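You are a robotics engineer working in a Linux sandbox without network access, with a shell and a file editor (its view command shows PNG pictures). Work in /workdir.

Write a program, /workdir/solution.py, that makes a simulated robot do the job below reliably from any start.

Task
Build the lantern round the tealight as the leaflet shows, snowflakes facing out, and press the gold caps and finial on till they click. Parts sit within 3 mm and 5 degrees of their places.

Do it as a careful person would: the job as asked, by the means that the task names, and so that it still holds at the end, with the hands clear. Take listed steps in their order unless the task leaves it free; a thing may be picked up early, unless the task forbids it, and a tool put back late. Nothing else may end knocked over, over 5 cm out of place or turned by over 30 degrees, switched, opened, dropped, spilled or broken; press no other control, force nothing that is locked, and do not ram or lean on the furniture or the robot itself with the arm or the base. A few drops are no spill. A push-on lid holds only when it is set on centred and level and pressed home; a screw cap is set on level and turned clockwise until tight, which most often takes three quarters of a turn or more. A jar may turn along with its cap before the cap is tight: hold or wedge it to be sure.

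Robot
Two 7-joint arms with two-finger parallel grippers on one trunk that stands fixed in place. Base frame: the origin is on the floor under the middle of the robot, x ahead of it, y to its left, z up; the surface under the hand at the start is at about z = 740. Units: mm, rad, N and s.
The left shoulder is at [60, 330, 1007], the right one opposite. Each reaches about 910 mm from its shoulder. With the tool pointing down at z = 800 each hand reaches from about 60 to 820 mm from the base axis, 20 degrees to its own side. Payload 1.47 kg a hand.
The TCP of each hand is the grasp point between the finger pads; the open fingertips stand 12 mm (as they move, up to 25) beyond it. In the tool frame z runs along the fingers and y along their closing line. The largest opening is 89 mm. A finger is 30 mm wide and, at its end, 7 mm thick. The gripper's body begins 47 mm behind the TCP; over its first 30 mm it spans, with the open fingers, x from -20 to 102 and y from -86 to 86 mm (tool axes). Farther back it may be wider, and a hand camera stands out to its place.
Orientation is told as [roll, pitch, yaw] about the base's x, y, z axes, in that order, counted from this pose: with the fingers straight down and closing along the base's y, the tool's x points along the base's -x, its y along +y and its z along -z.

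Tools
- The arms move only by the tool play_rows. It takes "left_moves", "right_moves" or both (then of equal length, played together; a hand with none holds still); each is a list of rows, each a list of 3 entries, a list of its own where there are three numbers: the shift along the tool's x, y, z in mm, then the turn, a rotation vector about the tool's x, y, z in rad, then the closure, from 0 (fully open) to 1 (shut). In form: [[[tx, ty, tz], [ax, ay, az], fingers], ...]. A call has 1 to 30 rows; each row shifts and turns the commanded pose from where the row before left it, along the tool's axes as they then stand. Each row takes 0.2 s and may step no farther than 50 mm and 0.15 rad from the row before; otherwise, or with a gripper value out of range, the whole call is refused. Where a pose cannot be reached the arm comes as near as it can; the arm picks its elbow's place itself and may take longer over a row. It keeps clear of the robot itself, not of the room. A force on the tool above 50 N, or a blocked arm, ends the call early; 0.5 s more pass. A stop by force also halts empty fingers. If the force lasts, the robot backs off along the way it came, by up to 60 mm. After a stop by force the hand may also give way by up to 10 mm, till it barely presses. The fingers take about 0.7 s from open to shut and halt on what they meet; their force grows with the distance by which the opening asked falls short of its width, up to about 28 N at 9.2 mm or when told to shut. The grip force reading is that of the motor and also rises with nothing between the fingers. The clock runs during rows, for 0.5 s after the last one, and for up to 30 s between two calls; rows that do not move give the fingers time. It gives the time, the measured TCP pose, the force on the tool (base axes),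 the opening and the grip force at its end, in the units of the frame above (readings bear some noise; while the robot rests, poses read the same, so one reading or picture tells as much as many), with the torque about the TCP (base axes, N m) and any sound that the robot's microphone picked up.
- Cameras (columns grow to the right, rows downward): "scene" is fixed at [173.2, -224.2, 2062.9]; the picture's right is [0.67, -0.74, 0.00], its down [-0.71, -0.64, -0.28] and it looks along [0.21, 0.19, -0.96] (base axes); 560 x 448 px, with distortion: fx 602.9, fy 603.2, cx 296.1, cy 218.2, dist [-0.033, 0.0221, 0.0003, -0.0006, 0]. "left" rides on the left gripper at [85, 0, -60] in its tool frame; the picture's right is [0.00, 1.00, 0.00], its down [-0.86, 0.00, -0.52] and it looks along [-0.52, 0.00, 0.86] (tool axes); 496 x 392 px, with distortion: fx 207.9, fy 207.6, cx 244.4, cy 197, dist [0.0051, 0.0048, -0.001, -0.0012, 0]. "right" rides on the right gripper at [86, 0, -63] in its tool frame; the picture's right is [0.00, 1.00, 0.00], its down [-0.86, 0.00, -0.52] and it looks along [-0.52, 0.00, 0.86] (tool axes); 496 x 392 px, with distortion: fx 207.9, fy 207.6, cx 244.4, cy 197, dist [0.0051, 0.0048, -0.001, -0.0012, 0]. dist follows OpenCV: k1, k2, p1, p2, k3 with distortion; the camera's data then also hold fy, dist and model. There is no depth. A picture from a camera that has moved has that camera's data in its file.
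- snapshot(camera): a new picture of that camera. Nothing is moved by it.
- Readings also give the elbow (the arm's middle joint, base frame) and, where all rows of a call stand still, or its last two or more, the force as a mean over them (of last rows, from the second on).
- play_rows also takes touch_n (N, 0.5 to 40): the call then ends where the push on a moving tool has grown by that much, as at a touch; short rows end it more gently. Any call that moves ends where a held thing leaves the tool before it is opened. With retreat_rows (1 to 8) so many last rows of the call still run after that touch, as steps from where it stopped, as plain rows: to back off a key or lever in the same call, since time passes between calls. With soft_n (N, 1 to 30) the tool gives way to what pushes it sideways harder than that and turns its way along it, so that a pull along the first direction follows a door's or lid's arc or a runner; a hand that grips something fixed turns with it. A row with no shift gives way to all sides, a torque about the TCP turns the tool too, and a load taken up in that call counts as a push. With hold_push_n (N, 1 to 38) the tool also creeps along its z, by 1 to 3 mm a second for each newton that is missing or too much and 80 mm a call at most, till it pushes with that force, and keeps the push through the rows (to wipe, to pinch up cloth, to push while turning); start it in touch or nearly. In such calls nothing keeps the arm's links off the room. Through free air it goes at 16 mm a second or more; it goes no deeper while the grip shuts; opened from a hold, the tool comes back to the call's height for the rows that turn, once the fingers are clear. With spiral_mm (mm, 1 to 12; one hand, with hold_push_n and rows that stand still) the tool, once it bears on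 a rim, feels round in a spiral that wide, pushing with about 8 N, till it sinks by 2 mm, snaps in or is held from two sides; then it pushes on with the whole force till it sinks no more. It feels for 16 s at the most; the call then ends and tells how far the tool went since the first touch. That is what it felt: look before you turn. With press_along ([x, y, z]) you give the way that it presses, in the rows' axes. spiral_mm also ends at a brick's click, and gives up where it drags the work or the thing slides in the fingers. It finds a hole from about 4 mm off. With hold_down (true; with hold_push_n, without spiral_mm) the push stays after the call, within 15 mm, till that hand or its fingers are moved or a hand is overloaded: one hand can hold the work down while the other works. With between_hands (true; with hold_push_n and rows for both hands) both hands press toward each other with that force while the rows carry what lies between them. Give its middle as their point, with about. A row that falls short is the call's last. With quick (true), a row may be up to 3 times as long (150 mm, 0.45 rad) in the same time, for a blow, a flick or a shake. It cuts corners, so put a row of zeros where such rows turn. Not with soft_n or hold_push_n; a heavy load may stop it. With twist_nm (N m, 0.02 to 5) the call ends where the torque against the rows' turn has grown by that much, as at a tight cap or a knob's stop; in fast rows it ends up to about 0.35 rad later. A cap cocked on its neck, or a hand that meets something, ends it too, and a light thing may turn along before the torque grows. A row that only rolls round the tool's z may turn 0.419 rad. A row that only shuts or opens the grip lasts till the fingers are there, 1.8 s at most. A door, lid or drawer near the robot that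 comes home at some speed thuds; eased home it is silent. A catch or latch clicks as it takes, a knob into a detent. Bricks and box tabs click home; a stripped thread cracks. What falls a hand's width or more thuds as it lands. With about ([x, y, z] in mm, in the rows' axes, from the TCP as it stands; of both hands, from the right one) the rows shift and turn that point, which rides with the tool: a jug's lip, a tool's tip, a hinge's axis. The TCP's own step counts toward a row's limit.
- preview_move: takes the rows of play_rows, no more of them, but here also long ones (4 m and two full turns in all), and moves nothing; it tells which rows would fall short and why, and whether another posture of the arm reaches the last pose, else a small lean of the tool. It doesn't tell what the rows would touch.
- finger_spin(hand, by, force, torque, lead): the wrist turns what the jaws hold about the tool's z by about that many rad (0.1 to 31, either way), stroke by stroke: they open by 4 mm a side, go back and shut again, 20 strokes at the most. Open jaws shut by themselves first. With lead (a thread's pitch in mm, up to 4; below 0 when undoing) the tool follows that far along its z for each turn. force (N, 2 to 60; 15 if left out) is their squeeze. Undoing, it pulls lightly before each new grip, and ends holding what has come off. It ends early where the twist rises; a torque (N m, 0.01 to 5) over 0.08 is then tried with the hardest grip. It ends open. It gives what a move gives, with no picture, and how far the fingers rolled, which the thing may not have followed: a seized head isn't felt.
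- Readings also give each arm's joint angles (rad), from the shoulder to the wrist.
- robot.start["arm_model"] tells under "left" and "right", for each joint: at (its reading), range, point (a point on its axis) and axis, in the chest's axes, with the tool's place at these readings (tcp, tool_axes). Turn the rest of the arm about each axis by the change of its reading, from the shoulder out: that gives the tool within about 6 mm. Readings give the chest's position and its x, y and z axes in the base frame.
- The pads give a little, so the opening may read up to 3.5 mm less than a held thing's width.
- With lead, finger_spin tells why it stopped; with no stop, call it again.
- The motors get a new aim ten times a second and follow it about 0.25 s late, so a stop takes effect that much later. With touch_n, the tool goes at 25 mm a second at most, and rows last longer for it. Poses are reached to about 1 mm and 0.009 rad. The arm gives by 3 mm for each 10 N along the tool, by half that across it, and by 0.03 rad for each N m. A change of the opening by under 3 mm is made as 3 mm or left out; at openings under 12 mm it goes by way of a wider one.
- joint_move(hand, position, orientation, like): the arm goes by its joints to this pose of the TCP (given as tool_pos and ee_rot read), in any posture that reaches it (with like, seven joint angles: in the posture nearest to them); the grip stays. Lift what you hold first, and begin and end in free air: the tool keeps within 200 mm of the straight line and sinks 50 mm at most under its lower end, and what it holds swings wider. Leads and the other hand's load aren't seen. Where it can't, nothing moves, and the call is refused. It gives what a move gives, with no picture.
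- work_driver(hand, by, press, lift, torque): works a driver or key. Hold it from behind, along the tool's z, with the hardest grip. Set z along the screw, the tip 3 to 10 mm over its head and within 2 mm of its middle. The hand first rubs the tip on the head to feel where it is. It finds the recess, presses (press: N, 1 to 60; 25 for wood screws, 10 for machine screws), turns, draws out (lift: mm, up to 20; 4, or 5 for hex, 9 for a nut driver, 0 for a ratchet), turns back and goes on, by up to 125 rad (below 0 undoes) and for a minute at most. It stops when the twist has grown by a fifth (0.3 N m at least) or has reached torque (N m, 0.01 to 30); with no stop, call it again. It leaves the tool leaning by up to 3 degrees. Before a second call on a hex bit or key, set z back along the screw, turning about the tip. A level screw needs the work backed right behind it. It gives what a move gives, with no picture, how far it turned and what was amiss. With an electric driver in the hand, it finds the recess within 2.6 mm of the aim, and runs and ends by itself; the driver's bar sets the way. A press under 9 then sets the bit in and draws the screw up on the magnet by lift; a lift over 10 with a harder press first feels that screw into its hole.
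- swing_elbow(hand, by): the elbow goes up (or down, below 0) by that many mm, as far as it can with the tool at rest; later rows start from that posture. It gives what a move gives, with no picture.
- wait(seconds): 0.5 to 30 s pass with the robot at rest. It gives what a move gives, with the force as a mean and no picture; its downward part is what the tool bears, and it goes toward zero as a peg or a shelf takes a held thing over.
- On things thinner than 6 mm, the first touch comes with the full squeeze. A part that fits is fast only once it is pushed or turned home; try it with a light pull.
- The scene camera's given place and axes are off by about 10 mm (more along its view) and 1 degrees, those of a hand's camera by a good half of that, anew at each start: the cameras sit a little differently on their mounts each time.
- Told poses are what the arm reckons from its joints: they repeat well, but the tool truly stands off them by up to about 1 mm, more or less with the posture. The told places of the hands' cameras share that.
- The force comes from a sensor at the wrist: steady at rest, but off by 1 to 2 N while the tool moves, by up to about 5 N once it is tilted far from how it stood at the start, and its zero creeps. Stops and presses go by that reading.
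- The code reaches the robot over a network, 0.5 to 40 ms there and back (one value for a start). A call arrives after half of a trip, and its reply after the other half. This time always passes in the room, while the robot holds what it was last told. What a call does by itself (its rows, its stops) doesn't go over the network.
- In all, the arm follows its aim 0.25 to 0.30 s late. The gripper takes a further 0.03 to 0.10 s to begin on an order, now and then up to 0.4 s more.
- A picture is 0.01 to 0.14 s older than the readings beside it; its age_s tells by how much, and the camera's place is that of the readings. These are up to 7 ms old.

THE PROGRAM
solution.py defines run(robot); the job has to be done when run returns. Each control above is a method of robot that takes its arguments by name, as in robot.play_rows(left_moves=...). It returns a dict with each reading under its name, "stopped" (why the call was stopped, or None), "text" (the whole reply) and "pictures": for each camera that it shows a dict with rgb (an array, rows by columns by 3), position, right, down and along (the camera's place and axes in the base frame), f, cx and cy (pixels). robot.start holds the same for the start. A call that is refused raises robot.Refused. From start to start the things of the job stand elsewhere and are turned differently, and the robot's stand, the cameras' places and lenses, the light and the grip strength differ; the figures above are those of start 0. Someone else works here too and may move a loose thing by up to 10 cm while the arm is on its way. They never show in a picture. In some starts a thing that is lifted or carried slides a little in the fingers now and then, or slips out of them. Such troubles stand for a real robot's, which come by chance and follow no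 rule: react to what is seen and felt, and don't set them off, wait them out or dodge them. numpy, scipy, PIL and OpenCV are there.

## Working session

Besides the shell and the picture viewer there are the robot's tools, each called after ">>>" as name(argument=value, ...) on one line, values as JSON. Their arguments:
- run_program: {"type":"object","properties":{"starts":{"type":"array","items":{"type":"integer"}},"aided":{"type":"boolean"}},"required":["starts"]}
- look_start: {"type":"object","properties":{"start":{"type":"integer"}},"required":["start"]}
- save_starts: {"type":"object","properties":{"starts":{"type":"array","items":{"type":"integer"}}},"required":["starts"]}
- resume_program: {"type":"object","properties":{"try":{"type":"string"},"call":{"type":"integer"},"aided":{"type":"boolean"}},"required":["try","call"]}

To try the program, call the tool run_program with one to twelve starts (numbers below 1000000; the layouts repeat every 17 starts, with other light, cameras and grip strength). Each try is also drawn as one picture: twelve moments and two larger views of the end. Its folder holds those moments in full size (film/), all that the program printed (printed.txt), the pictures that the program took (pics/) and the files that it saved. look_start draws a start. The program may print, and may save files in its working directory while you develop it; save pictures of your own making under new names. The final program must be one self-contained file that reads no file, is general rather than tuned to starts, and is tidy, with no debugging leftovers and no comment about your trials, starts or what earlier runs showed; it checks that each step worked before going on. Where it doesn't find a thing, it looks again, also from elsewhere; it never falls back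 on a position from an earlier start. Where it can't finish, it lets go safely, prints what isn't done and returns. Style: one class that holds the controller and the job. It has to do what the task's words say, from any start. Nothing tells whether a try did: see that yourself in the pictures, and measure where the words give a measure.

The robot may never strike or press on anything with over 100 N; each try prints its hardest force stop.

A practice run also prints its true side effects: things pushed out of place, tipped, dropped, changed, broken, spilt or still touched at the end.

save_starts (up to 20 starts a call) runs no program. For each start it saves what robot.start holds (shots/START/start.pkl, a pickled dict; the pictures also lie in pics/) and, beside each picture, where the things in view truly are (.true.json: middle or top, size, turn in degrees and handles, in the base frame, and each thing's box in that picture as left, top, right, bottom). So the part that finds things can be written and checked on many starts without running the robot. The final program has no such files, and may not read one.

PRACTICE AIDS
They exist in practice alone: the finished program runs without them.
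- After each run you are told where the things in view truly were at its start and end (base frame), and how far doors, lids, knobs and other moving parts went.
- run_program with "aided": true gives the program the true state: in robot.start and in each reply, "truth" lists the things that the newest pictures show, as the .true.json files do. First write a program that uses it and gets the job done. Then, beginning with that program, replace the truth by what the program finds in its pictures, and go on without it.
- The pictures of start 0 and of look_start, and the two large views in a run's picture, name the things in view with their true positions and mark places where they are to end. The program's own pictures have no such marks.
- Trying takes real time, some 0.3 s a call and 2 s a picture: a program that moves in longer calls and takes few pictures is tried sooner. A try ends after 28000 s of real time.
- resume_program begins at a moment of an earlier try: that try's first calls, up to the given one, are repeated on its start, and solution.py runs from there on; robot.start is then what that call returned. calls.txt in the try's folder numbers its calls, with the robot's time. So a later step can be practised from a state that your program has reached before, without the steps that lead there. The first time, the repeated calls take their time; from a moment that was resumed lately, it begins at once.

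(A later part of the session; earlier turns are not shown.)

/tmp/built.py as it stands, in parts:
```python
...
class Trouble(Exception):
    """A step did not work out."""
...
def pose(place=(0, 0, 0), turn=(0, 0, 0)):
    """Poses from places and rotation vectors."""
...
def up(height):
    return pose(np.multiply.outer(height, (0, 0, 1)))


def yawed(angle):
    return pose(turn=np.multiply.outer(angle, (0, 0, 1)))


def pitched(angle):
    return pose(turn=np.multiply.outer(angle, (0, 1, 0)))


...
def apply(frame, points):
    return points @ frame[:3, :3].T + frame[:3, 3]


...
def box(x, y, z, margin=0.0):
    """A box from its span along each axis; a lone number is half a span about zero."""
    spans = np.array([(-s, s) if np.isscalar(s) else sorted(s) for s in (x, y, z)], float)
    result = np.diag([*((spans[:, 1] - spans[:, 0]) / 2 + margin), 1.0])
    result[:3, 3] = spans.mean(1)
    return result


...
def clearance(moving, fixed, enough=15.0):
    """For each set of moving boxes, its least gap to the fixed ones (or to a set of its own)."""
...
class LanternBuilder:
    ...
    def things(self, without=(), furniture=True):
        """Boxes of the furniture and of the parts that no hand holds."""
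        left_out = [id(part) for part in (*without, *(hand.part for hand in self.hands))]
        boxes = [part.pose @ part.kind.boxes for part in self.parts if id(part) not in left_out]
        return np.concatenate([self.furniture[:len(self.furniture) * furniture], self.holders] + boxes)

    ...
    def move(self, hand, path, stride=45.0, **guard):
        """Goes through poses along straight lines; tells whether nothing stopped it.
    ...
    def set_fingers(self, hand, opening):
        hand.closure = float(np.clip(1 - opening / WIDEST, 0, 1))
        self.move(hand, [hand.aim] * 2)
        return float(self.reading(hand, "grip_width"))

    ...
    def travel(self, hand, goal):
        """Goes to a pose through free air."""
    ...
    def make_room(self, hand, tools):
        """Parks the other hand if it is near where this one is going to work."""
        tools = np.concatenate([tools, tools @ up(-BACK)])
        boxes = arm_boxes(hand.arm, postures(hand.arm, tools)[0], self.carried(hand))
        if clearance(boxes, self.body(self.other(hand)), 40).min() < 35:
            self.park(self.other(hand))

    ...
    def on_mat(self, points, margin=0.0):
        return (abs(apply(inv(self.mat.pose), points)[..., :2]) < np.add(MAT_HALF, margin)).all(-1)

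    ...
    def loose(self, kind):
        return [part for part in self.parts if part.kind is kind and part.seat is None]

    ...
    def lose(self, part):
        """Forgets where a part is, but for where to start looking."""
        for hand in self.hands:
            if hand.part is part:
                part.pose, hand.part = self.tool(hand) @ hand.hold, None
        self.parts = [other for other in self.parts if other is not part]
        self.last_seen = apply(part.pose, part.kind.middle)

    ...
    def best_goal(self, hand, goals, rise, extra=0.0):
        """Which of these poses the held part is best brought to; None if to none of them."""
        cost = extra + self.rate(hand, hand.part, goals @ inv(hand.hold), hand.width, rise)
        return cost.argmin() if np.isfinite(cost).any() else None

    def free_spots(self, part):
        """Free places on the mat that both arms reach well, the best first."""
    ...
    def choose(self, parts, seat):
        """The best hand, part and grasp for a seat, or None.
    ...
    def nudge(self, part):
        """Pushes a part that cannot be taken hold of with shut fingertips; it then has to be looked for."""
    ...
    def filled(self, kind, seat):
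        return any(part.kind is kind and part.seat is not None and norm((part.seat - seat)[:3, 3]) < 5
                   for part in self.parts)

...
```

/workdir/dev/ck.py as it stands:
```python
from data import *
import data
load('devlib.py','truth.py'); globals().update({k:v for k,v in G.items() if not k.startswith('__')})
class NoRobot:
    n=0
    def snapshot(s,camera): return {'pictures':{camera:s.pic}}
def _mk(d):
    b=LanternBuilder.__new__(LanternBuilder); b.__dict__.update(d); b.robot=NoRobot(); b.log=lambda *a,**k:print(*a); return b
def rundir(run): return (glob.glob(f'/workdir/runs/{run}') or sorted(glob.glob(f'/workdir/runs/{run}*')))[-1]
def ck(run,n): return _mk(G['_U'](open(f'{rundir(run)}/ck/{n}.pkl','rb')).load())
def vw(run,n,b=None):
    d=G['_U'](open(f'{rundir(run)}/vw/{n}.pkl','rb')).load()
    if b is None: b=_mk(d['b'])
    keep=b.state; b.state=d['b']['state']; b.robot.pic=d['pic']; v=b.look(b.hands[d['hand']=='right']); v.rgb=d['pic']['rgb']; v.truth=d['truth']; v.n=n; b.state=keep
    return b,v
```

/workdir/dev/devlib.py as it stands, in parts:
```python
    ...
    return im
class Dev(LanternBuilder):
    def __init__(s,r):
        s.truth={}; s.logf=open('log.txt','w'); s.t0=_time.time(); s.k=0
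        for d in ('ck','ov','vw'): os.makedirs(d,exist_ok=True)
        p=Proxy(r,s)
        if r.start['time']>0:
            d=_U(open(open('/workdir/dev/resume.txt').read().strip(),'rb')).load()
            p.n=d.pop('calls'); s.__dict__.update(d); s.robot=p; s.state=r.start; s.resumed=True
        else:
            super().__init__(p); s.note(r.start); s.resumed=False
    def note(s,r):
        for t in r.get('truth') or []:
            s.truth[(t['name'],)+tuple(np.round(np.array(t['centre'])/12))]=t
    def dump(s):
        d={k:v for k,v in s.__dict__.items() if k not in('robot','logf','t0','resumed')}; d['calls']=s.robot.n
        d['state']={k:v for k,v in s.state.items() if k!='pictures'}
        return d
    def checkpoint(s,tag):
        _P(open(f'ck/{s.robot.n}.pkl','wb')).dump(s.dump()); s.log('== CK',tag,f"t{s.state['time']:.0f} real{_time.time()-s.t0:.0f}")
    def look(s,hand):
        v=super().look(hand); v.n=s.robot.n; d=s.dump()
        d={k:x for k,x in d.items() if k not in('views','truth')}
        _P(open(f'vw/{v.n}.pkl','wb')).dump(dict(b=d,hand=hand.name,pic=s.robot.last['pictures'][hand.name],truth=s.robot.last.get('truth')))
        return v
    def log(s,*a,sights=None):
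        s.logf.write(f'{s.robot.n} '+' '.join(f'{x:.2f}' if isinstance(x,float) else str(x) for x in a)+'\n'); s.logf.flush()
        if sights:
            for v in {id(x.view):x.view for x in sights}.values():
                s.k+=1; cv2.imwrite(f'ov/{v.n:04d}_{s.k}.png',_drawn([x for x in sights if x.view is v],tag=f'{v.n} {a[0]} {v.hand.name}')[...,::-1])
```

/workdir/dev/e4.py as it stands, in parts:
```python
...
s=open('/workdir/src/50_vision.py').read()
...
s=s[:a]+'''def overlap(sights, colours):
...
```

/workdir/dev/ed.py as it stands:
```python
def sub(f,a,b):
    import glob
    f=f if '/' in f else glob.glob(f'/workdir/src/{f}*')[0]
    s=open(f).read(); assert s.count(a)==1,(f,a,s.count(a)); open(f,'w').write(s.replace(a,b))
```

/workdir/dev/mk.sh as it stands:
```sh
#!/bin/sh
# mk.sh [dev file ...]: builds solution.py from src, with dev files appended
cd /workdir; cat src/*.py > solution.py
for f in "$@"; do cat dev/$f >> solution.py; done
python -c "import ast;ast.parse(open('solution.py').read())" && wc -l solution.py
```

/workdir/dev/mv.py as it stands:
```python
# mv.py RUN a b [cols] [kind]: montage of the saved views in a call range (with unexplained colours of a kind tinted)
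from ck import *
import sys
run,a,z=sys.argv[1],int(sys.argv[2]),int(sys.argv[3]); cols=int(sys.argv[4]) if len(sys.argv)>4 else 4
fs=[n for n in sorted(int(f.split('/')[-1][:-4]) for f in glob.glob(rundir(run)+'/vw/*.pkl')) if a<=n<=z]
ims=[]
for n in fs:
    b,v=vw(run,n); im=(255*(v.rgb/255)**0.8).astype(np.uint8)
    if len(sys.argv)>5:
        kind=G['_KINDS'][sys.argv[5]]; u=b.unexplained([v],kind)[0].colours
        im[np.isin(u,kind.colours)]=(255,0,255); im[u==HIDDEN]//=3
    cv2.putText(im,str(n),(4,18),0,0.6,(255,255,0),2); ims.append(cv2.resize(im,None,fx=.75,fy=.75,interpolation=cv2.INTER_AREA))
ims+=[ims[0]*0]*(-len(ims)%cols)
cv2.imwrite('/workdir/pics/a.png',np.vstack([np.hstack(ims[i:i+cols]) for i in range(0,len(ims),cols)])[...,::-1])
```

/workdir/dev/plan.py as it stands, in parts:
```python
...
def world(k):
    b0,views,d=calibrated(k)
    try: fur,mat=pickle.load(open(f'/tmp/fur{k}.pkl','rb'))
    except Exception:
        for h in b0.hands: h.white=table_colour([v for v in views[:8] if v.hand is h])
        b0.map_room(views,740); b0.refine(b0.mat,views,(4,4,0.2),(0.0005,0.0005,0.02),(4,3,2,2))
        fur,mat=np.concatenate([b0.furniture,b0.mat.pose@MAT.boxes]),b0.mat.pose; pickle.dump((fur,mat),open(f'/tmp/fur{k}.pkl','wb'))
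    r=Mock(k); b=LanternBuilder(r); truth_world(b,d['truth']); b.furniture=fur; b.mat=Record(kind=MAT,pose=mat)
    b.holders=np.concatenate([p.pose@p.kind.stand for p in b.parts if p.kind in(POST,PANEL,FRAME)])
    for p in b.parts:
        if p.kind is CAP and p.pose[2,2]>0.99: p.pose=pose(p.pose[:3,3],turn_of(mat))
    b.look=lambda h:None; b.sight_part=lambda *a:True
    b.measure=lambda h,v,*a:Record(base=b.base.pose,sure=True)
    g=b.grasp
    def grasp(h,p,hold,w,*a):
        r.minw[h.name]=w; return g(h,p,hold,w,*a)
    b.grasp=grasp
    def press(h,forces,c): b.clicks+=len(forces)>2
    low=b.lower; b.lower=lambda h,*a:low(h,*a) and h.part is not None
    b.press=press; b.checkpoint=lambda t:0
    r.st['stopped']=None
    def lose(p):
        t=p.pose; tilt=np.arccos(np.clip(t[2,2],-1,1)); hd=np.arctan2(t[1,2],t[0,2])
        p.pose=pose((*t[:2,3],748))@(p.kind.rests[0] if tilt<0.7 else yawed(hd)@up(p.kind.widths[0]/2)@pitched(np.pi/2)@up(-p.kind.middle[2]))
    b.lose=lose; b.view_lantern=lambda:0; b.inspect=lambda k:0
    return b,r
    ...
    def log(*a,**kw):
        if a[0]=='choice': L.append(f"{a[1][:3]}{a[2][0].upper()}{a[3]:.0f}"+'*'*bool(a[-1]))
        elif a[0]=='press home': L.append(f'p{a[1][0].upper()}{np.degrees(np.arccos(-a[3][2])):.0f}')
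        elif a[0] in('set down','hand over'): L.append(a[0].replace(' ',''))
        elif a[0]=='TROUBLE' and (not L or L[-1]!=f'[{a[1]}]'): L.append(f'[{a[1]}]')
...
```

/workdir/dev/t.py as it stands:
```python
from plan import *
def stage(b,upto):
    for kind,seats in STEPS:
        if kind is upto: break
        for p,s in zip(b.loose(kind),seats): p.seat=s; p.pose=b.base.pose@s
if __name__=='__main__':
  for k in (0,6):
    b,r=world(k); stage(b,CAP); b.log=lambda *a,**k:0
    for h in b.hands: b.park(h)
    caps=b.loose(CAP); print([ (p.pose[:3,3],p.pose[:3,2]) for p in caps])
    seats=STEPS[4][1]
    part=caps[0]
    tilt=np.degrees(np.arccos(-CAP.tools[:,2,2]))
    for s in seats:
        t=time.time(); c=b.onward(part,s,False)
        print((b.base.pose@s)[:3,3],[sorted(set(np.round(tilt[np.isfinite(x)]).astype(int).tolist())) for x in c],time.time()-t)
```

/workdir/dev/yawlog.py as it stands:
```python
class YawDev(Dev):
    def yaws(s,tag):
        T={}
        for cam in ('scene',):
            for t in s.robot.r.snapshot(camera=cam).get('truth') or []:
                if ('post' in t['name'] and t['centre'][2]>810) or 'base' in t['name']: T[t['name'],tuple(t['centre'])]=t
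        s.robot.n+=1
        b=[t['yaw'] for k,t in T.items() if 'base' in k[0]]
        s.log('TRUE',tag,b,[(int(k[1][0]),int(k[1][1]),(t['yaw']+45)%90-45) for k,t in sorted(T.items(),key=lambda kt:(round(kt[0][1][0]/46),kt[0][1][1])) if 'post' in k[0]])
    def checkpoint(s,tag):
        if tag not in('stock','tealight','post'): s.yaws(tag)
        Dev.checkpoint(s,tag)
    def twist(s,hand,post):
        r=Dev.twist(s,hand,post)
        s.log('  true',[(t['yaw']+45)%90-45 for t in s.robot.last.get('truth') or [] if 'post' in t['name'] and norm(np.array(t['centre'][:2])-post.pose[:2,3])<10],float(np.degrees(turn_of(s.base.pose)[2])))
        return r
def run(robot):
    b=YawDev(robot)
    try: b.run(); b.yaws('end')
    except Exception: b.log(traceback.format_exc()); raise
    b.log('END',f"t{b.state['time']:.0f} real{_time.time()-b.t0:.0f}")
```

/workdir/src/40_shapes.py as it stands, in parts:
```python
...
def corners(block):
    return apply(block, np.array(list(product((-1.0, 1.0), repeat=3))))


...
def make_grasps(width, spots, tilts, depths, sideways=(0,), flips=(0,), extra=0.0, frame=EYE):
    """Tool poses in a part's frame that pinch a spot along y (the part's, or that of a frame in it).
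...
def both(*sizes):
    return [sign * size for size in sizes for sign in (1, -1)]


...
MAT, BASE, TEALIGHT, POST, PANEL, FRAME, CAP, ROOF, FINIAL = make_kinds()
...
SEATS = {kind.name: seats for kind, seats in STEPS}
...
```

```bash
cd /workdir/runs && for f in 025_start12 026_start0 026_start4 026_start7; do echo $f; grep -E "DROPPED panel|TROUBLE|choice panel|felt|nudge|hand over|at seat panel 0.[6-9]|CK panel" $f/log.txt | awk '/DROPPED panel/{p=1} p' | awk '/crown|cap|roof/{exit} 1' | cut -c1-75 | tr '\n' ';' | sed 's/TROUBLE the panel/!/g' | cut -c1-900; echo; done; cd ../dev; python mv.py 027_start35 267 273 4
```

```text
025_start12
307 DROPPED panel [655.9 -19.  951.9];308 ! slipped out of the fingers;317 at seat panel 0.88 [-0.3  0.  -0.2] [0.88, 0.73];317 == CK panel t684 real822;317 choice panel left 1.52 [588.3 140.8 748. ] z [ 0.  -0.2 -1. ] ;327 DROPPED panel [603.5  79.2 966.8];328 ! slipped out of the fingers;355 choice panel right 16.03 [607.1  82.4 781.2] z [ 0.9 -0.2 -0.4] detour;364 hand over right 0.95 [ 380.   122.6 1066.1] [ 0.  -0.9 -0.5];394 == CK panel t852 real1055;394 choice panel left 0.31 [678.7 255.3 747.4] z [ 0. -0. -1.] ;403 DROPPED panel [619.   44.2 961.7];404 ! slipped out of the fingers;420 choice panel right 13.51 [652.9  71.8 781.3] z [ 0.7 -0.3 -0.6] detour;431 hand over right 0.44 [ 421.8  107.4 1040.8] [-0.8 -0.5 -0. ];460 == CK panel t981 real1224;460 choice panel left 0.45 [678.6 139.9 747.1] z [ 0. -0. -1.] ;472 DROPPED panel [640.3 152.  926.9];473 ! slipped out of the fingers

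026_start0
250 DROPPED panel [ 553.2  -18.5 1024. ];251 ! slipped out of the fingers;283 choice panel right 13.25 [ 720.3 -542.7  792.1] z [ 0.6  0.7 -0.3] deto;285 TROUBLE the right arm was stopped: stopped in row 16 (right hand): the ;285 choice panel right 12.86 [ 720.3 -542.7  792.1] z [ 0.6  0.7 -0.3] deto;287 TROUBLE the right arm was stopped: stopped in row 2 (right hand): the a;287 choice panel right 12.86 [ 720.3 -542.7  792.1] z [ 0.6  0.7 -0.3] deto;289 TROUBLE the right arm was stopped: stopped in row 3 (right hand): the a;289 choice panel right 12.85 [ 720.3 -542.7  792.1] z [ 0.6  0.7 -0.3] deto;291 TROUBLE the right arm was stopped: stopped in row 3 (right hand): the a;291 choice panel right 12.84 [ 720.3 -542.7  792.1] z [ 0.6  0.7 -0.3] deto;293 TROUBLE the right arm was stopped: stopped in row 3 (right hand): the a;293 choice panel right 12.84 [ 720.3 -542.7  792.1] z [ 0.6  0.7 -

026_start4
250 DROPPED panel [ 658.3 -120.2  950.7];251 ! slipped out of the fingers;259 at seat panel 0.76 [0.1 0.2 0.2] [0.78, 0.8];259 == CK panel t473 real573;259 choice panel right 1.17 [679.3  41.  747.2] z [ 0.   0.2 -1. ] ;268 DROPPED panel [611.3 -73.7 931.6];269 ! slipped out of the fingers;322 at seat panel 0.72 [0.1 2.1 2.3] [0.69, 0.66];322 == CK panel t608 real741;322 choice panel right 1.94 [587.  155.3 746.9] z [-0.   0.2 -1. ] ;341 == CK panel t647 real806;341 choice panel left 1.13 [678.  155.6 746.7] z [ 0.  -0.2 -1. ] ;361 == CK panel t694 real874;368 at seat panel 0.81 [ 0.3 -0.2  1.3] [0.79, 0.68];368 at seat panel 0.79 [ 0.1 -0.8  0.2] [0.69, 0.42];368 at seat panel 0.85 [0.4 0.5 0.3] [0.86, 0.64];368 at seat panel 0.86 [0.1 0.2 0.6] [0.63, 0.55];

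026_start7
221 DROPPED panel [695.9 -62.8 993.3];222 ! slipped out of the fingers;239 choice panel right 14.37 [ 686.  -180.   791.3] z [-0.1  0.9 -0.5] deto;247 hand over right 3.41 [ 502.7  -38.5 1056.3] [-0.5 -0.8 -0.3];279 == CK panel t516 real665;279 choice panel left 2.85 [727.9 205.6 747.1] z [-0.  -0.4 -0.9] ;290 DROPPED panel [ 661.7 -114.1  931.1];291 ! slipped out of the fingers;302 at seat panel 0.79 [ 0.2 -1.3  0.9] [0.77, 0.6];302 == CK panel t563 real724;302 choice panel right 1.25 [638.9  91.2 747.1] z [ 0.   0.2 -1. ] ;322 == CK panel t602 real798;322 choice panel left 1.33 [729.5  91.1 746.7] z [ 0.  -0.2 -1. ] ;342 == CK panel t642 real867;349 at seat panel 0.97 [0.6 0.1 0.2] [0.69, 0.64];349 at seat panel 0.91 [-0.4  0.6  0.6] [0.89, 0.67];349 at seat panel 0.95 [ 0.3 -0.1  0.2] [0.91, 0.63];349 at seat panel 0.89 [ 0.5 -0.   0.6] [0.6, 0.54];
```

View /workdir/pics/a.png

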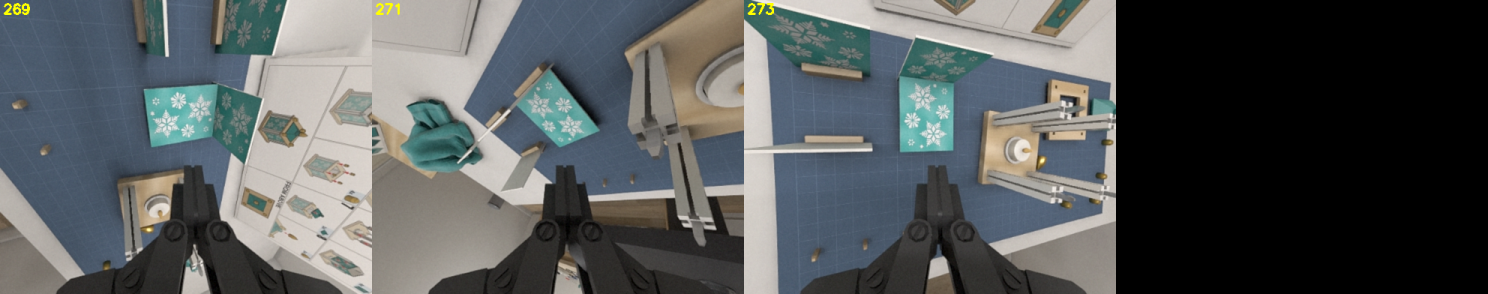

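```bash
cd /workdir/dev && cat > e.py <<'EOF'
from ed import sub
sub('40','''    """Grasps of a flat-lying panel by its long edges, from either face."""
    return [grasp for side, height in product(both(np.pi / 2), (50, 72))
            for grasp in make_grasps(80, [(0, 0, 0)], [0], [-1.5], (0,), (0, 1), 6 + abs(height - 50) / 10,
                                     up(height) @ pose(turn=(side, 0, 0)) @ yawed(np.pi / 2))]
''','''    """Grasps of a flat-lying panel by its long edges, from either face; leaning pads use their lower corners."""
    return [make_grasps(80, [(0, 0, 0)], [tilt], [-1.5], [13 * np.sign(tilt) * (2 * flip - 1)], [flip],
                        5 + height / 20, up(height) @ pose(turn=(side, 0, 0)) @ yawed(np.pi / 2))[0]
            for side, height, tilt, flip in product(both(np.pi / 2), (50, 68, 86), [0] + both(15, 30), (0, 1))]
''')
sub('85','            if part.kind is PANEL and depth < 2:\n','            if part.kind is PANEL and width > 2:\n')
sub('85','''        """Pushes a part that cannot be taken hold of with shut fingertips; it then has to be looked for."""''','''        """Pushes a part that cannot be taken hold of with shut fingertips; tells whether it could."""''')
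sub('85','''            part.pose = pose(shift) @ part.pose
        self.lose(part)
        raise Trouble(f"a {part.kind.name} cannot be taken hold of where it is seen")
''','''            part.pose = pose(shift) @ part.pose
        return np.isfinite(cost)

    def fetch(self, kind, seat):
        """Takes a loose part for a seat: one that has fallen first, as it may be in the way."""
        parts = [part for part in self.loose(kind) if kind in (POST, PANEL) and part.pose[2, 2] < 0.99] or self.loose(kind)
        choice = self.choose(parts, seat)
        if not (choice or self.nudge(parts[-1])) and len(parts) < len(self.loose(kind)):
            choice = self.choose(self.loose(kind), seat)
        if not choice:
            self.lose(parts[-1])
            raise Trouble(f"a {kind.name} cannot be taken hold of where it is seen")
        self.pick(choice)
''')
sub('85','''            fallen = [part for part in self.loose(kind) if kind in (POST, PANEL) and part.pose[2, 2] < 0.99]
            choice = self.choose(fallen or self.loose(kind), seat)
            if choice:
                self.pick(choice)
            else:
                self.nudge((fallen or self.loose(kind))[-1])
''','''            self.fetch(kind, seat)
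''')
EOF
python e.py && cat > g.py <<'EOF'
from ck import *
import time
run='027_start35'
b,_=vw(run,273); b.pairs={}
for h in b.hands: print(h.name,h.part)
p=b.parts[-1]
print([(q.kind.name,q.pose[:3,3],q.pose[:3,2]) for q in b.loose(PANEL)])
P=pose((679.7,-10.6,764.2))@pitched(np.pi/2)@yawed(np.pi/2)
p=Record(kind=PANEL,pose=P,seat=None); b.parts=[q for q in b.parts if not(q.kind is PANEL and q.pose[2,2]<.9)]+[p]
for seat in SEATS['panel']:
    t=time.time(); b.choose([p],seat); print(time.time()-t)
EOF
python g.py; cat > flat.py <<'EOF'
class Flat(YawDev):
    def pick(s,choice):
        YawDev.pick(s,choice); hand=choice.hand
        if not hasattr(s,'todo'): s.todo=3; s.rng=np.random.default_rng(int(abs(s.hands[0].camera.pose[0,3])*1e6)%100000)
        if choice.part.kind is PANEL and s.todo and choice.width==2 and choice.part.pose[2,2]>.99:
            s.todo-=1
            for _ in range(300):
                spot=apply(s.mat.pose,np.array([s.rng.uniform(-110,110),s.rng.uniform(-290,290),8]))
                Y=pose(spot)@yawed(s.rng.uniform(0,7))
                if clearance((Y@box(45,55,(1,60)))[None],s.things(furniture=False))[0]<3: continue
                goal=Y@pose((0,50,4))@pose(turn=(0.45,0,0))
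                if hand.hold[2,2]>0: goal=goal@PANEL.symmetry[1]
                if s.best_goal(hand,goal[None],30) is None: continue
                s.make_room(hand,[goal@inv(hand.hold)]); s.travel(hand,goal@inv(hand.hold))
                p=hand.part; s.set_fingers(hand,40); s.lose(p); s.move(hand,[hand.aim@up(-50)]); s.log('DROPPED flat',spot)
                raise Trouble(f'laid {s.todo}')
def run(robot):
    b=Flat(robot)
    try: b.run(); b.yaws('end')
    except Exception: b.log(traceback.format_exc()); raise
    b.log('END',f"t{b.state['time']:.0f} real{_time.time()-b.t0:.0f}")
EOF
cd .. && sh dev/mk.sh devlib.py yawlog.py flat.py
```

```text
left None
right None
[('panel', array([779.8,  -9.1, 746.8]), array([-0.,  0.,  1.])), ('panel', array([779.3, 107. , 746.7]), array([-0., -0.,  1.])), ('panel', array([689.9, 106.2, 747.3]), array([-0., -0.,  1.])), ('panel', array([779.6, -10.5, 763.5]), array([-1., -0.,  0.]))]
choice panel left 20.390967832880964 [679.7 -10.6 764.2] z [ 0.3 -0.  -1. ] detour
2.8898534774780273
choice panel left 20.46384584308795 [679.7 -10.6 764.2] z [ 0.3 -0.  -1. ] detour
0.3310563564300537
choice panel left 20.41652000679834 [679.7 -10.6 764.2] z [ 0.3 -0.  -1. ] detour
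0.3145182132720947
choice panel left 20.8716076947095 [679.7 -10.6 764.2] z [ 0.3 -0.  -1. ] detour
0.31226277351379395
2242 solution.py
```

>>> run_program(starts=[46,47,48,52], aided=true)

```text
start 46: the program crashed; ended at 378 s after 196 calls; force stops 0; side effects: lantern panel0 is still touched; picture: runs/031_start46/film.png
truly, at the start (base frame, mm): battery tealight middle [436.0, 44.0, 765.0], turned 67.0 degrees; grooved post middle [455.0, 280.0, 798.0], turned -90.0 degrees; snowflake panel middle [589.0, 255.0, 798.0], turned -90.0 degrees; grooved post middle [455.0, 225.0, 798.0], turned -90.0 degrees; snowflake panel middle [589.0, 140.0, 798.0], turned -90.0 degrees; grooved post middle [455.0, 170.0, 798.0], turned -90.0 degrees; snowflake panel middle [679.0, 255.0, 798.0], turned -90.0 degrees; grooved post middle [455.0, 115.0, 798.0], turned -90.0 degrees; snowflake panel middle [679.0, 140.0, 798.0], turned -90.0 degrees; crown frame middle [665.0, -179.0, 759.0], turned -26.0 degrees; lantern roof middle [655.0, -310.0, 774.0], turned -90.0 degrees; corner cap middle [514.0, 159.0, 756.0], turned -177.0 degrees; corner cap middle [500.0, -130.0, 756.0], turned -99.0 degrees; corner cap middle [525.0, -357.0, 756.0], turned 10.0 degrees; corner cap middle [445.0, -305.0, 756.0], turned -90.0 degrees; pointed finial middle [406.0, -270.0, 758.0], turned -53.0 degrees
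truly, at the end (base frame, mm): battery tealight middle [609.0, -20.0, 782.0], turned 128.0 degrees; grooved post middle [655.0, 26.0, 815.0], turned -90.0 degrees; snowflake panel middle [588.0, 255.0, 828.0], turned -90.0 degrees; snowflake panel middle [589.0, 140.0, 798.0], turned -90.0 degrees; grooved post middle [563.0, 27.0, 815.0], turned -90.0 degrees; snowflake panel middle [679.0, 255.0, 798.0], turned -90.0 degrees; snowflake panel middle [679.0, 140.0, 798.0], turned -90.0 degrees; corner cap middle [514.0, 159.0, 756.0], turned -177.0 degrees; corner cap middle [445.0, -305.0, 756.0], turned -90.0 degrees; pointed finial middle [409.0, -269.0, 758.0], turned 34.0 degrees; snowflake t-shirt middle [733.0, 480.0, 772.0], its own corners (two of the hem, then the upper outer ends) [[654.0, 475.0, 741.0], [726.0, 483.0, 741.0], [782.0, 381.0, 741.0], [678.0, 556.0, 741.0]], the middle of its top edge [817.0, 457.0, 745.0], 20% lying open; lantern base middle [610.0, -20.0, 814.0], turned -90.0 degrees; blue project board middle [570.0, -20.0, 752.0], turned -90.0 degrees; lantern leaflet middle [873.0, -5.0, 873.0], turned -86.0 degrees
Traceback (most recent call last):
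  File "solution.py", line 2240, in run
    try: b.run(); b.yaws('end')
         ~~~~~^^
  File "solution.py", line 2126, in run
    self.build()
    ~~~~~~~~~~^^
  File "solution.py", line 2100, in build
    self.install(kind, seat)
    ~~~~~~~~~~~~^^^^^^^^^^^^
  File "solution.py", line 2011, in install
    self.advance(kind, seat)
    ~~~~~~~~~~~~^^^^^^^^^^^^
  File "solution.py", line 1998, in advance
    self.fetch(kind, seat)
    ~~~~~~~~~~^^^^^^^^^^^^
  File "solution.py", line 1741, in fetch
    self.pick(choice)
    ~~~~~~~~~^^^^^^^^
  File "solution.py", line 2231, in pick
    if clearance((Y@box(45,55,(1,60)))[None],s.things(furniture=False))[0]<3: continue
       ~~~~~~~~~^^^^^^^^^^^^^^^^^^^^^^^^^^^^^^^^^^^^^^^^^^^^^^^^^^^^^^^
  File "solution.py", line 145, in clearance
    close &= (abs(a[:, :, None, axis, 3] - b[:, None, :, axis, 3])
                  ~^^^^^^^^^^^^^^^^^^^^^
IndexError: too many indices for array: array is 3-dimensional, but 4 were indexed

start 47: the program crashed; ended at 358 s after 188 calls; force stops 0; side effects: lantern panel1 is still touched; picture: runs/031_start47/film.png
truly, at the start (base frame, mm): battery tealight middle [493.0, -51.0, 765.0], turned -176.0 degrees; grooved post middle [505.0, 180.0, 798.0], turned -90.0 degrees; snowflake panel middle [639.0, 155.0, 798.0], turned -90.0 degrees; grooved post middle [505.0, 125.0, 798.0], turned -90.0 degrees; snowflake panel middle [639.0, 40.0, 798.0], turned -90.0 degrees; grooved post middle [505.0, 70.0, 798.0], turned -90.0 degrees; snowflake panel middle [729.0, 155.0, 798.0], turned -90.0 degrees; grooved post middle [505.0, 15.0, 798.0], turned -90.0 degrees; snowflake panel middle [729.0, 40.0, 798.0], turned -90.0 degrees; crown frame middle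 [705.0, -280.0, 759.0], turned -90.0 degrees; lantern roof middle [705.0, -410.0, 774.0], turned -90.0 degrees; corner cap middle [465.0, -452.0, 756.0], turned -151.0 degrees; corner cap middle [505.0, -357.0, 756.0], turned 46.0 degrees; corner cap middle [614.0, -339.0, 756.0], turned 11.0 degrees; corner cap middle [495.0, -405.0, 756.0], turned -90.0 degrees; pointed finial middle [463.0, -296.0, 758.0], turned -178.0 degrees
truly, at the end (base frame, mm): battery tealight middle [659.0, -120.0, 782.0], turned 154.0 degrees; grooved post middle [705.0, -74.0, 815.0], turned 180.0 degrees; snowflake panel middle [639.0, 155.0, 798.0], turned -90.0 degrees; grooved post middle [613.0, -74.0, 815.0], turned -90.0 degrees; snowflake panel middle [638.0, 40.0, 828.0], turned -90.0 degrees; grooved post middle [705.0, -166.0, 815.0], turned -90.0 degrees; snowflake panel middle [729.0, 155.0, 798.0], turned -90.0 degrees; grooved post middle [614.0, -166.0, 815.0], turned -90.0 degrees; snowflake panel middle [729.0, 40.0, 798.0], turned -90.0 degrees; crown frame middle [705.0, -280.0, 759.0], turned -90.0 degrees; lantern roof middle [705.0, -410.0, 774.0], turned -90.0 degrees; pointed finial middle [463.0, -294.0, 758.0], turned 93.0 degrees; lantern base middle [659.0, -120.0, 814.0], turned -90.0 degrees; blue project board middle [620.0, -120.0, 752.0], turned -90.0 degrees; lantern leaflet middle [913.0, -96.0, 873.0], turned -89.0 degrees; snowflake t-shirt middle [783.0, 379.0, 772.0], its own corners (two of the hem, then the upper outer ends) [[704.0, 375.0, 741.0], [776.0, 383.0, 741.0], [832.0, 281.0, 741.0], [728.0, 456.0, 741.0]], the middle of its top edge [867.0, 356.0, 745.0], 20% lying open
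Traceback (most recent call last):
  File "solution.py", line 2240, in run
    try: b.run(); b.yaws('end')
         ~~~~~^^
  File "solution.py", line 2126, in run
    self.build()
    ~~~~~~~~~~^^
  File "solution.py", line 2100, in build
    self.install(kind, seat)
    ~~~~~~~~~~~~^^^^^^^^^^^^
  File "solution.py", line 2011, in install
    self.advance(kind, seat)
    ~~~~~~~~~~~~^^^^^^^^^^^^
  File "solution.py", line 1998, in advance
    self.fetch(kind, seat)
    ~~~~~~~~~~^^^^^^^^^^^^
  File "solution.py", line 1741, in fetch
    self.pick(choice)
    ~~~~~~~~~^^^^^^^^
  File "solution.py", line 2231, in pick
    if clearance((Y@box(45,55,(1,60)))[None],s.things(furniture=False))[0]<3: continue
       ~~~~~~~~~^^^^^^^^^^^^^^^^^^^^^^^^^^^^^^^^^^^^^^^^^^^^^^^^^^^^^^^
  File "solution.py", line 145, in clearance
    close &= (abs(a[:, :, None, axis, 3] - b[:, None, :, axis, 3])
                  ~^^^^^^^^^^^^^^^^^^^^^
IndexError: too many indices for array: array is 3-dimensional, but 4 were indexed

start 48: the program crashed; ended at 426 s after 224 calls; force stops 0; side effects: lantern panel1 is still touched; picture: runs/031_start48/film.png
truly, at the start (base frame, mm): battery tealight middle [401.0, 68.0, 765.0], turned -83.0 degrees; grooved post middle [355.0, 230.0, 798.0], turned -90.0 degrees; snowflake panel middle [489.0, 205.0, 798.0], turned -90.0 degrees; grooved post middle [355.0, 175.0, 798.0], turned -90.0 degrees; snowflake panel middle [489.0, 90.0, 798.0], turned -90.0 degrees; grooved post middle [355.0, 120.0, 798.0], turned -90.0 degrees; snowflake panel middle [579.0, 205.0, 798.0], turned -90.0 degrees; grooved post middle [355.0, 65.0, 798.0], turned -90.0 degrees; snowflake panel middle [579.0, 90.0, 798.0], turned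 -90.0 degrees; crown frame middle [527.0, -221.0, 759.0], turned 112.0 degrees; lantern roof middle [555.0, -360.0, 774.0], turned -90.0 degrees; corner cap middle [397.0, -202.0, 756.0], turned 7.0 degrees; corner cap middle [320.0, -21.0, 756.0], turned 155.0 degrees; corner cap middle [309.0, -234.0, 756.0], turned 164.0 degrees; corner cap middle [345.0, -355.0, 756.0], turned -90.0 degrees; pointed finial middle [277.0, -334.0, 749.0], turned -165.0 degrees
truly, at the end (base frame, mm): battery tealight middle [510.0, -71.0, 782.0], turned -112.0 degrees; grooved post middle [464.0, -23.0, 815.0], turned -90.0 degrees; snowflake panel middle [489.0, 205.0, 798.0], turned -90.0 degrees; grooved post middle [464.0, -116.0, 815.0], turned -90.0 degrees; snowflake panel middle [487.0, 90.0, 828.0], turned -90.0 degrees; grooved post middle [556.0, -24.0, 815.0], turned -90.0 degrees; snowflake panel middle [579.0, 205.0, 798.0], turned -90.0 degrees; grooved post middle [556.0, -116.0, 815.0], turned -90.0 degrees; snowflake panel middle [579.0, 90.0, 798.0], turned -90.0 degrees; crown frame middle [527.0, -221.0, 759.0], turned 112.0 degrees; lantern roof middle [555.0, -360.0, 774.0], turned -90.0 degrees; corner cap middle [397.0, -202.0, 756.0], turned 7.0 degrees; corner cap middle [320.0, -21.0, 756.0], turned 155.0 degrees; corner cap middle [309.0, -234.0, 756.0], turned 164.0 degrees; lantern base middle [510.0, -70.0, 814.0], turned -90.0 degrees; blue project board middle [470.0, -70.0, 752.0], turned -90.0 degrees
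Traceback (most recent call last):
  File "solution.py", line 2240, in run
    try: b.run(); b.yaws('end')
         ~~~~~^^
  File "solution.py", line 2126, in run
    self.build()
    ~~~~~~~~~~^^
  File "solution.py", line 2100, in build
    self.install(kind, seat)
    ~~~~~~~~~~~~^^^^^^^^^^^^
  File "solution.py", line 2011, in install
    self.advance(kind, seat)
    ~~~~~~~~~~~~^^^^^^^^^^^^
  File "solution.py", line 1998, in advance
    self.fetch(kind, seat)
    ~~~~~~~~~~^^^^^^^^^^^^
  File "solution.py", line 1741, in fetch
    self.pick(choice)
    ~~~~~~~~~^^^^^^^^
  File "solution.py", line 2231, in pick
    if clearance((Y@box(45,55,(1,60)))[None],s.things(furniture=False))[0]<3: continue
       ~~~~~~~~~^^^^^^^^^^^^^^^^^^^^^^^^^^^^^^^^^^^^^^^^^^^^^^^^^^^^^^^
  File "solution.py", line 145, in clearance
    close &= (abs(a[:, :, None, axis, 3] - b[:, None, :, axis, 3])
                  ~^^^^^^^^^^^^^^^^^^^^^
IndexError: too many indices for array: array is 3-dimensional, but 4 were indexed

start 52: the program crashed; ended at 380 s after 205 calls; force stops 0; side effects: lantern panel1 is still touched; picture: runs/031_start52/film.png
truly, at the start (base frame, mm): battery tealight middle [545.0, -97.0, 765.0], turned 72.0 degrees; grooved post middle [555.0, 130.0, 798.0], turned -90.0 degrees; snowflake panel middle [689.0, 105.0, 798.0], turned -90.0 degrees; grooved post middle [555.0, 75.0, 798.0], turned -90.0 degrees; snowflake panel middle [689.0, -10.0, 798.0], turned -90.0 degrees; grooved post middle [555.0, 20.0, 798.0], turned -90.0 degrees; snowflake panel middle [779.0, 105.0, 798.0], turned -90.0 degrees; grooved post middle [555.0, -35.0, 798.0], turned -90.0 degrees; snowflake panel middle [779.0, -10.0, 798.0], turned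 -90.0 degrees; crown frame middle [755.0, -330.0, 759.0], turned -90.0 degrees; lantern roof middle [755.0, -460.0, 774.0], turned -90.0 degrees; corner cap middle [689.0, -493.0, 756.0], turned 81.0 degrees; corner cap middle [605.0, -477.0, 756.0], turned -43.0 degrees; corner cap middle [550.0, -346.0, 756.0], turned 66.0 degrees; corner cap middle [545.0, -455.0, 756.0], turned -90.0 degrees; pointed finial middle [648.0, -254.0, 758.0], turned 160.0 degrees
truly, at the end (base frame, mm): battery tealight middle [675.0, -173.0, 782.0], turned 54.0 degrees; grooved post middle [631.0, -125.0, 815.0], turned -92.0 degrees; snowflake panel middle [689.0, 105.0, 798.0], turned -90.0 degrees; grooved post middle [628.0, -217.0, 815.0], turned -93.0 degrees; snowflake panel middle [688.0, -9.0, 827.0], turned -90.0 degrees; grooved post middle [719.0, -220.0, 815.0], turned -92.0 degrees; snowflake panel middle [779.0, 105.0, 798.0], turned -90.0 degrees; grooved post middle [723.0, -128.0, 815.0], turned 178.0 degrees; snowflake panel middle [779.0, -10.0, 798.0], turned -90.0 degrees; crown frame middle [755.0, -330.0, 759.0], turned -90.0 degrees; lantern roof middle [755.0, -460.0, 774.0], turned -90.0 degrees; corner cap middle [689.0, -493.0, 756.0], turned 81.0 degrees; corner cap middle [605.0, -477.0, 756.0], turned -43.0 degrees; corner cap middle [550.0, -346.0, 756.0], turned 66.0 degrees; corner cap middle [545.0, -455.0, 756.0], turned -90.0 degrees; pointed finial middle [649.0, -252.0, 758.0], turned 72.0 degrees
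Traceback (most recent call last):
  File "solution.py", line 2240, in run
    try: b.run(); b.yaws('end')
         ~~~~~^^
  File "solution.py", line 2126, in run
    self.build()
    ~~~~~~~~~~^^
  File "solution.py", line 2100, in build
    self.install(kind, seat)
    ~~~~~~~~~~~~^^^^^^^^^^^^
  File "solution.py", line 2011, in install
    self.advance(kind, seat)
    ~~~~~~~~~~~~^^^^^^^^^^^^
  File "solution.py", line 1998, in advance
    self.fetch(kind, seat)
    ~~~~~~~~~~^^^^^^^^^^^^
  File "solution.py", line 1741, in fetch
    self.pick(choice)
    ~~~~~~~~~^^^^^^^^
  File "solution.py", line 2231, in pick
    if clearance((Y@box(45,55,(1,60)))[None],s.things(furniture=False))[0]<3: continue
       ~~~~~~~~~^^^^^^^^^^^^^^^^^^^^^^^^^^^^^^^^^^^^^^^^^^^^^^^^^^^^^^^
  File "solution.py", line 145, in clearance
    close &= (abs(a[:, :, None, axis, 3] - b[:, None, :, axis, 3])
                  ~^^^^^^^^^^^^^^^^^^^^^
IndexError: too many indices for array: array is 3-dimensional, but 4 were indexed
```

```bash
cd /workdir && sed -i 's/(Y@box(45,55,(1,60)))\[None\]/(Y@box(45,55,(1,60)))[None,None]/' dev/flat.py && sh dev/mk.sh devlib.py yawlog.py flat.py && for s in 46 47 48 52; do grep "CK post" runs/031_start$s/log.txt | tail -1; done; echo /workdir/runs/031_start46/ck/$(grep "CK post" runs/031_start46/log.txt | tail -1 | cut -d' ' -f1).pkl > dev/resume.txt; cat dev/resume.txt; cat > dev/g.py <<'EOF'
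from t import *
src=open('flat.py').read().split('def run')[0].replace('YawDev','LanternBuilder'); exec(src,G)
b,r=world(12); stage(b,PANEL); b.__class__=G['Flat']; b.log=lambda *a,**k:print(*a)
try: b.fetch(PANEL,SEATS['panel'][0])
except Trouble as t: print(t)
EOF
cd dev; python g.py
```

```text
2242 solution.py
181 == CK post t352 real411
175 == CK post t338 real392
209 == CK post t404 real449
190 == CK post t357 real398
/workdir/runs/031_start46/ck/181.pkl
choice panel left 1.2059051800289515 [589. 255. 748.] z [ 0.  0. -1.] 
width 2.0
DROPPED flat [467.6 -32.9 747.7]
laid 2
```

>>> resume_program(try="031_start46", call=181, aided=true)

```text
start 46: the program ran to its end; ended at 2302 s after 822 calls; force stops 0; side effects: lantern panel0 on the floor; picture: runs/032_start46/film.png
truly, at the start (base frame, mm): battery tealight middle [436.0, 44.0, 765.0], turned 67.0 degrees; grooved post middle [455.0, 280.0, 798.0], turned -90.0 degrees; snowflake panel middle [589.0, 255.0, 798.0], turned -90.0 degrees; grooved post middle [455.0, 225.0, 798.0], turned -90.0 degrees; snowflake panel middle [589.0, 140.0, 798.0], turned -90.0 degrees; grooved post middle [455.0, 170.0, 798.0], turned -90.0 degrees; snowflake panel middle [679.0, 255.0, 798.0], turned -90.0 degrees; grooved post middle [455.0, 115.0, 798.0], turned -90.0 degrees; snowflake panel middle [679.0, 140.0, 798.0], turned -90.0 degrees; crown frame middle [665.0, -179.0, 759.0], turned -26.0 degrees; lantern roof middle [655.0, -310.0, 774.0], turned -90.0 degrees; corner cap middle [514.0, 159.0, 756.0], turned -177.0 degrees; corner cap middle [500.0, -130.0, 756.0], turned -99.0 degrees; corner cap middle [525.0, -357.0, 756.0], turned 10.0 degrees; corner cap middle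 [445.0, -305.0, 756.0], turned -90.0 degrees; pointed finial middle [406.0, -270.0, 758.0], turned -53.0 degrees
truly, at the end (base frame, mm): grooved post middle [656.0, 26.0, 815.0], turned -90.0 degrees; snowflake panel middle [609.0, -66.0, 815.0], turned -180.0 degrees; grooved post middle [564.0, 26.0, 815.0], turned -92.0 degrees; snowflake panel middle [656.0, -19.0, 815.0], turned 90.0 degrees; grooved post middle [656.0, -65.0, 815.0], turned -179.0 degrees; snowflake panel middle [610.0, 26.0, 815.0], turned -180.0 degrees; corner cap middle [514.0, 159.0, 756.0], turned -177.0 degrees; corner cap middle [445.0, -305.0, 756.0], turned -90.0 degrees; pointed finial middle [409.0, -269.0, 758.0], turned 34.0 degrees
Not finished: no panel is to be found. Not in place: panel, crown frame, cap, cap, cap, cap, roof, finial.
```

```bash
cd /workdir && grep -v "identify\|lantern\|at seat\|found\|TRUE" runs/032_start46/log.txt | cut -c1-110 | head -90
```

```text
181 choice panel left 1.43 [588.2 255.1 747.5] z [ 0.   0.2 -1. ] 
184 sight panel left 0.62 98 0.51 0.01
186 sight panel left 0.52 97 0.79 0.01
188 width 2.00
193 DROPPED flat [469.1  28.4 747.6]
193 TROUBLE laid 2
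210 green -2.44
210 choice panel right 19.60 [457.3  71.7 748. ] z [ 0. -0. -1.] detour
214 sight panel right 0.78 90 0.72 0.00
216 sight panel right 0.93 90 0.58 0.00
220 felt 3.18
221 width 80.10
222 hand over right 0.93 [ 347.9   64.  1074.8] [ 0.6  0.3 -0.7]
224 TROUBLE the panel slipped out of the fingers
275 choice panel left 1.71 [678.8 255.5 747.3] z [ 0.   0.2 -1. ] 
279 sight panel left 0.76 98 1.38 0.01
281 sight panel left 0.85 97 0.27 0.00
283 width 2.00
289 DROPPED flat [ 473.9 -225.9  747.6]
289 TROUBLE laid 1
306 green -2.52
348 choice panel left 18.55 [ 419.4 -234.   748.4] z [ 0. -0. -1.] detour
353 sight panel left 0.80 90 0.72 0.00
355 sight panel left 0.82 90 0.47 0.00
357 felt 3.68
358 width 80.10
359 hand over left 0.71 [ 364.2  -90.2 1086.3] [ 0.3  0.2 -0.9]
363 measure 2 0.85 0.85  grip [-1.1  0.7] 3
367 sight panel right 0.96 95 0.72 0.01
369 sight panel right 0.69 96 0.20 0.00
370 width 2.00
377 measure 2 0.64 0.86 SLID grip [0.4 6.2] 1
384 entered [-0.2  0.1 -6.5] [0.2 0.1 0.1]
386 seated 0.14 [-0.4  0.1  2.9] [ 0.3 -0.2]
389 == CK panel t857 real611
389 choice panel left 1.67 [588.8 140.7 748. ] z [ 0.  -0.2 -1. ] 
393 sight panel left 0.55 98 0.21 0.02
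395 sight panel left 0.62 97 0.50 0.01
396 width 2.00
401 DROPPED flat [476.8 -44.1 747.6]
401 TROUBLE laid 0
418 green 2.22
461 choice panel left 18.30 [498.2  -3.4 748.4] z [-0. -0. -1.] detour
464 sight panel left 0.81 90 0.38 0.00
466 sight panel left 0.78 90 0.39 0.00
468 felt 3.40
469 width 80.10
470 hand over left 0.38 [ 451.5   74.2 1080.7] [ 0.6  0.1 -0.8]
472 TROUBLE the panel slipped out of the fingers
489 green 2.37
530 choice panel left 18.99 [464.1 -17.1 748.4] z [-0. -0. -1.] detour
534 sight panel left 0.82 90 0.59 0.00
536 sight panel left 0.79 90 0.25 0.00
538 felt 3.10
539 width 80.10
540 hand over left 0.53 [ 451.5   74.2 1080.7] [ 0.6  0.1 -0.8]
544 measure 2 0.88 0.88  grip [-0.6  0.7] -2
547 sight panel right 0.83 96 0.98 0.01
549 sight panel right 0.72 96 0.22 0.01
550 width 2.00
557 measure 2 0.83 0.83  grip [0.3 0.4] 1
560 entered [ 0.2 -0.3 -6.8] [ 0.1  0.1 -0.1]
562 seated -0.06 [0.2 0.  0.7] [-0.3 -0.3]
565 == CK panel t1285 real1106
565 choice panel left 0.61 [678.7 139.8 747.1] z [ 0. -0. -1.] 
568 sight panel left 0.70 97 1.94 0.01
570 sight panel left 0.86 97 0.42 0.01
572 width 2.00
579 measure 2 0.79 0.81  grip [0.6 0. ] 4
583 entered [ 0.  -0.  -6.2] [ 0.   0.2 -0.7]
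585 seated -0.52 [-0.3 -0.1 -0.2] [ 0.2 -0.4]
588 == CK panel t1328 real1169
859 green 0.89
859 choice panel left 0.93 [399.4  81.3 747.6] z [-0. -0. -1.] 
863 sight panel left 0.55 111 0.45 0.01
865 sight panel left 0.31 111 0.91 0.00
869 width 0.00
871 TROUBLE the panel was not where it had been seen
1003 END t2302 real2213
```

```bash
cd /workdir/dev && cat > e.py <<'EOF'
from ed import sub
sub('80','''        """A pose of the held part in mid air at which the other hand can take it in that hold."""''','''        """A pose of the held part, low over a free spot, at which the other hand can take it in that hold."""''')
sub('80','''        places = np.array([pose((x, y, z)) @ yawed(yaw) @ pitched(pitch) @ pose(turn=(roll, 0, 0))
                           for x, y, z, yaw, pitch, roll in product(
                               (380, 480), (-80, 80), (960, 1040), (-1, -0.5, 0, 0.5, 1), (-1, -0.5, 0), (-0.4, 0, 0.4))])
        places = places @ level @ pose(-giver.part.kind.middle)
        cost, bodies = 0, []
''','''        places = np.array([spot @ pose((40, 0, height)) @ yawed(yaw) @ pitched(pitch) @ pose(turn=(roll, 0, 0))
                           for spot, height, yaw, pitch, roll in product(
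                               self.free_spots(giver.part), (120, 170, 230, 300),
                               [0] + both(0.5, 1), (-1, -0.5, 0), [0] + both(0.4))])
        cost, bodies = places[:, 2, 3] / 50, []
        places = places @ level @ pose(-giver.part.kind.middle)
''')
sub('60','''        joints = joints[(np.arange(len(stops)) < 2) | (np.isfinite(strain) & (gaps > 8))]
        lengths = norm((joints[:, None] - joints) * (6, 6, 4, 5, 3, 3, 2), axis=2) + 0.6
''','''        usable = (np.arange(len(stops)) < 2) | (np.isfinite(strain) & (gaps > 8))
        joints = joints[usable]
        lengths = norm((joints[:, None] - joints) * (6, 6, 4, 5, 3, 3, 2), axis=2) + 0.6
        if hand.part:
            lengths += 8 * ~self.on_mat(np.array(stops)[usable, :3, 3], -20)
''')
sub('85','''                if troubles.count(str(trouble)) > 2 + 2 * ("seen" in str(trouble)):''','''                if troubles.count(str(trouble)) > 4:''')
sub('85','''        for _ in range(30):
            if self.filled(kind, seat):''','''        for _ in range(40):
            if self.filled(kind, seat):''')
EOF
python e.py && sed -i "s/b.lose=lose; b.view_lantern/b.twist=lambda *a:0.0; b.lose=lose; b.view_lantern/; s/L.append(a\[0\].replace(' ',''))/L.append(a[0].replace(' ','')+(str(a[3].round()) if a[0][0]=='h' else ''))/" plan.py && (python plan.py 1 11 > /tmp/p1 & python plan.py 9 3 > /tmp/p2; wait; cat /tmp/p1 /tmp/p2)
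```

```text
1 teaR2 posR1 posR1 posR0 posR0 panR2 ~ panR4 panL14* handover[660. -35. 938.] panR8* croR1 capR3 pR0 capR2 pR0 capR3 pR0 capR3 pR0 rooR1 finR37* setdown finL10 pR0 t575 cpu38
11 teaR2 posR1 posR1 posR0 posR1 panL10* handover[ 580. -131.  949.] panL2 panL4* panL6* croR1 capR4 pR10 capR3 pR0 capR3 pR0 capL12 pR0 rooR0 finR35* setdown finR8 pR6 t589 cpu30
9 teaR7 posR1 posR1 posR0 posR1 panL10* handover[ 556. -101. 1062.] panR2 panL6 panL7* croR1 capR4 pR10 capR3 pR0 capR3 pR0 capR9 pR0 rooR0 finR8 pR0 t556 cpu30
3 teaL1 posL0 posR1 posR0 posR0 panR1 panR1 panR0 panL1 croR2 capL3 pL0 capL3 pR0 capR4 pR0 capL5 pL0 rooR1 finR34* setdown finR7 pL0 t573 cpu40
```

```bash
cd /workdir/dev && cat > e.py <<'EOF'
from ed import sub
sub('85','''                troubles.append(str(trouble))
                if troubles.count(str(trouble)) > 4:''','''                troubles.append(str(trouble).split(":")[0])
                if troubles.count(troubles[-1]) > (2 if "stopped" in troubles[-1] else 4):''')
EOF
python e.py; cd ..; sh dev/mk.sh devlib.py yawlog.py flat.py; echo /workdir/runs/031_start47/ck/175.pkl > dev/resume.txt
```

```text
2246 solution.py
```

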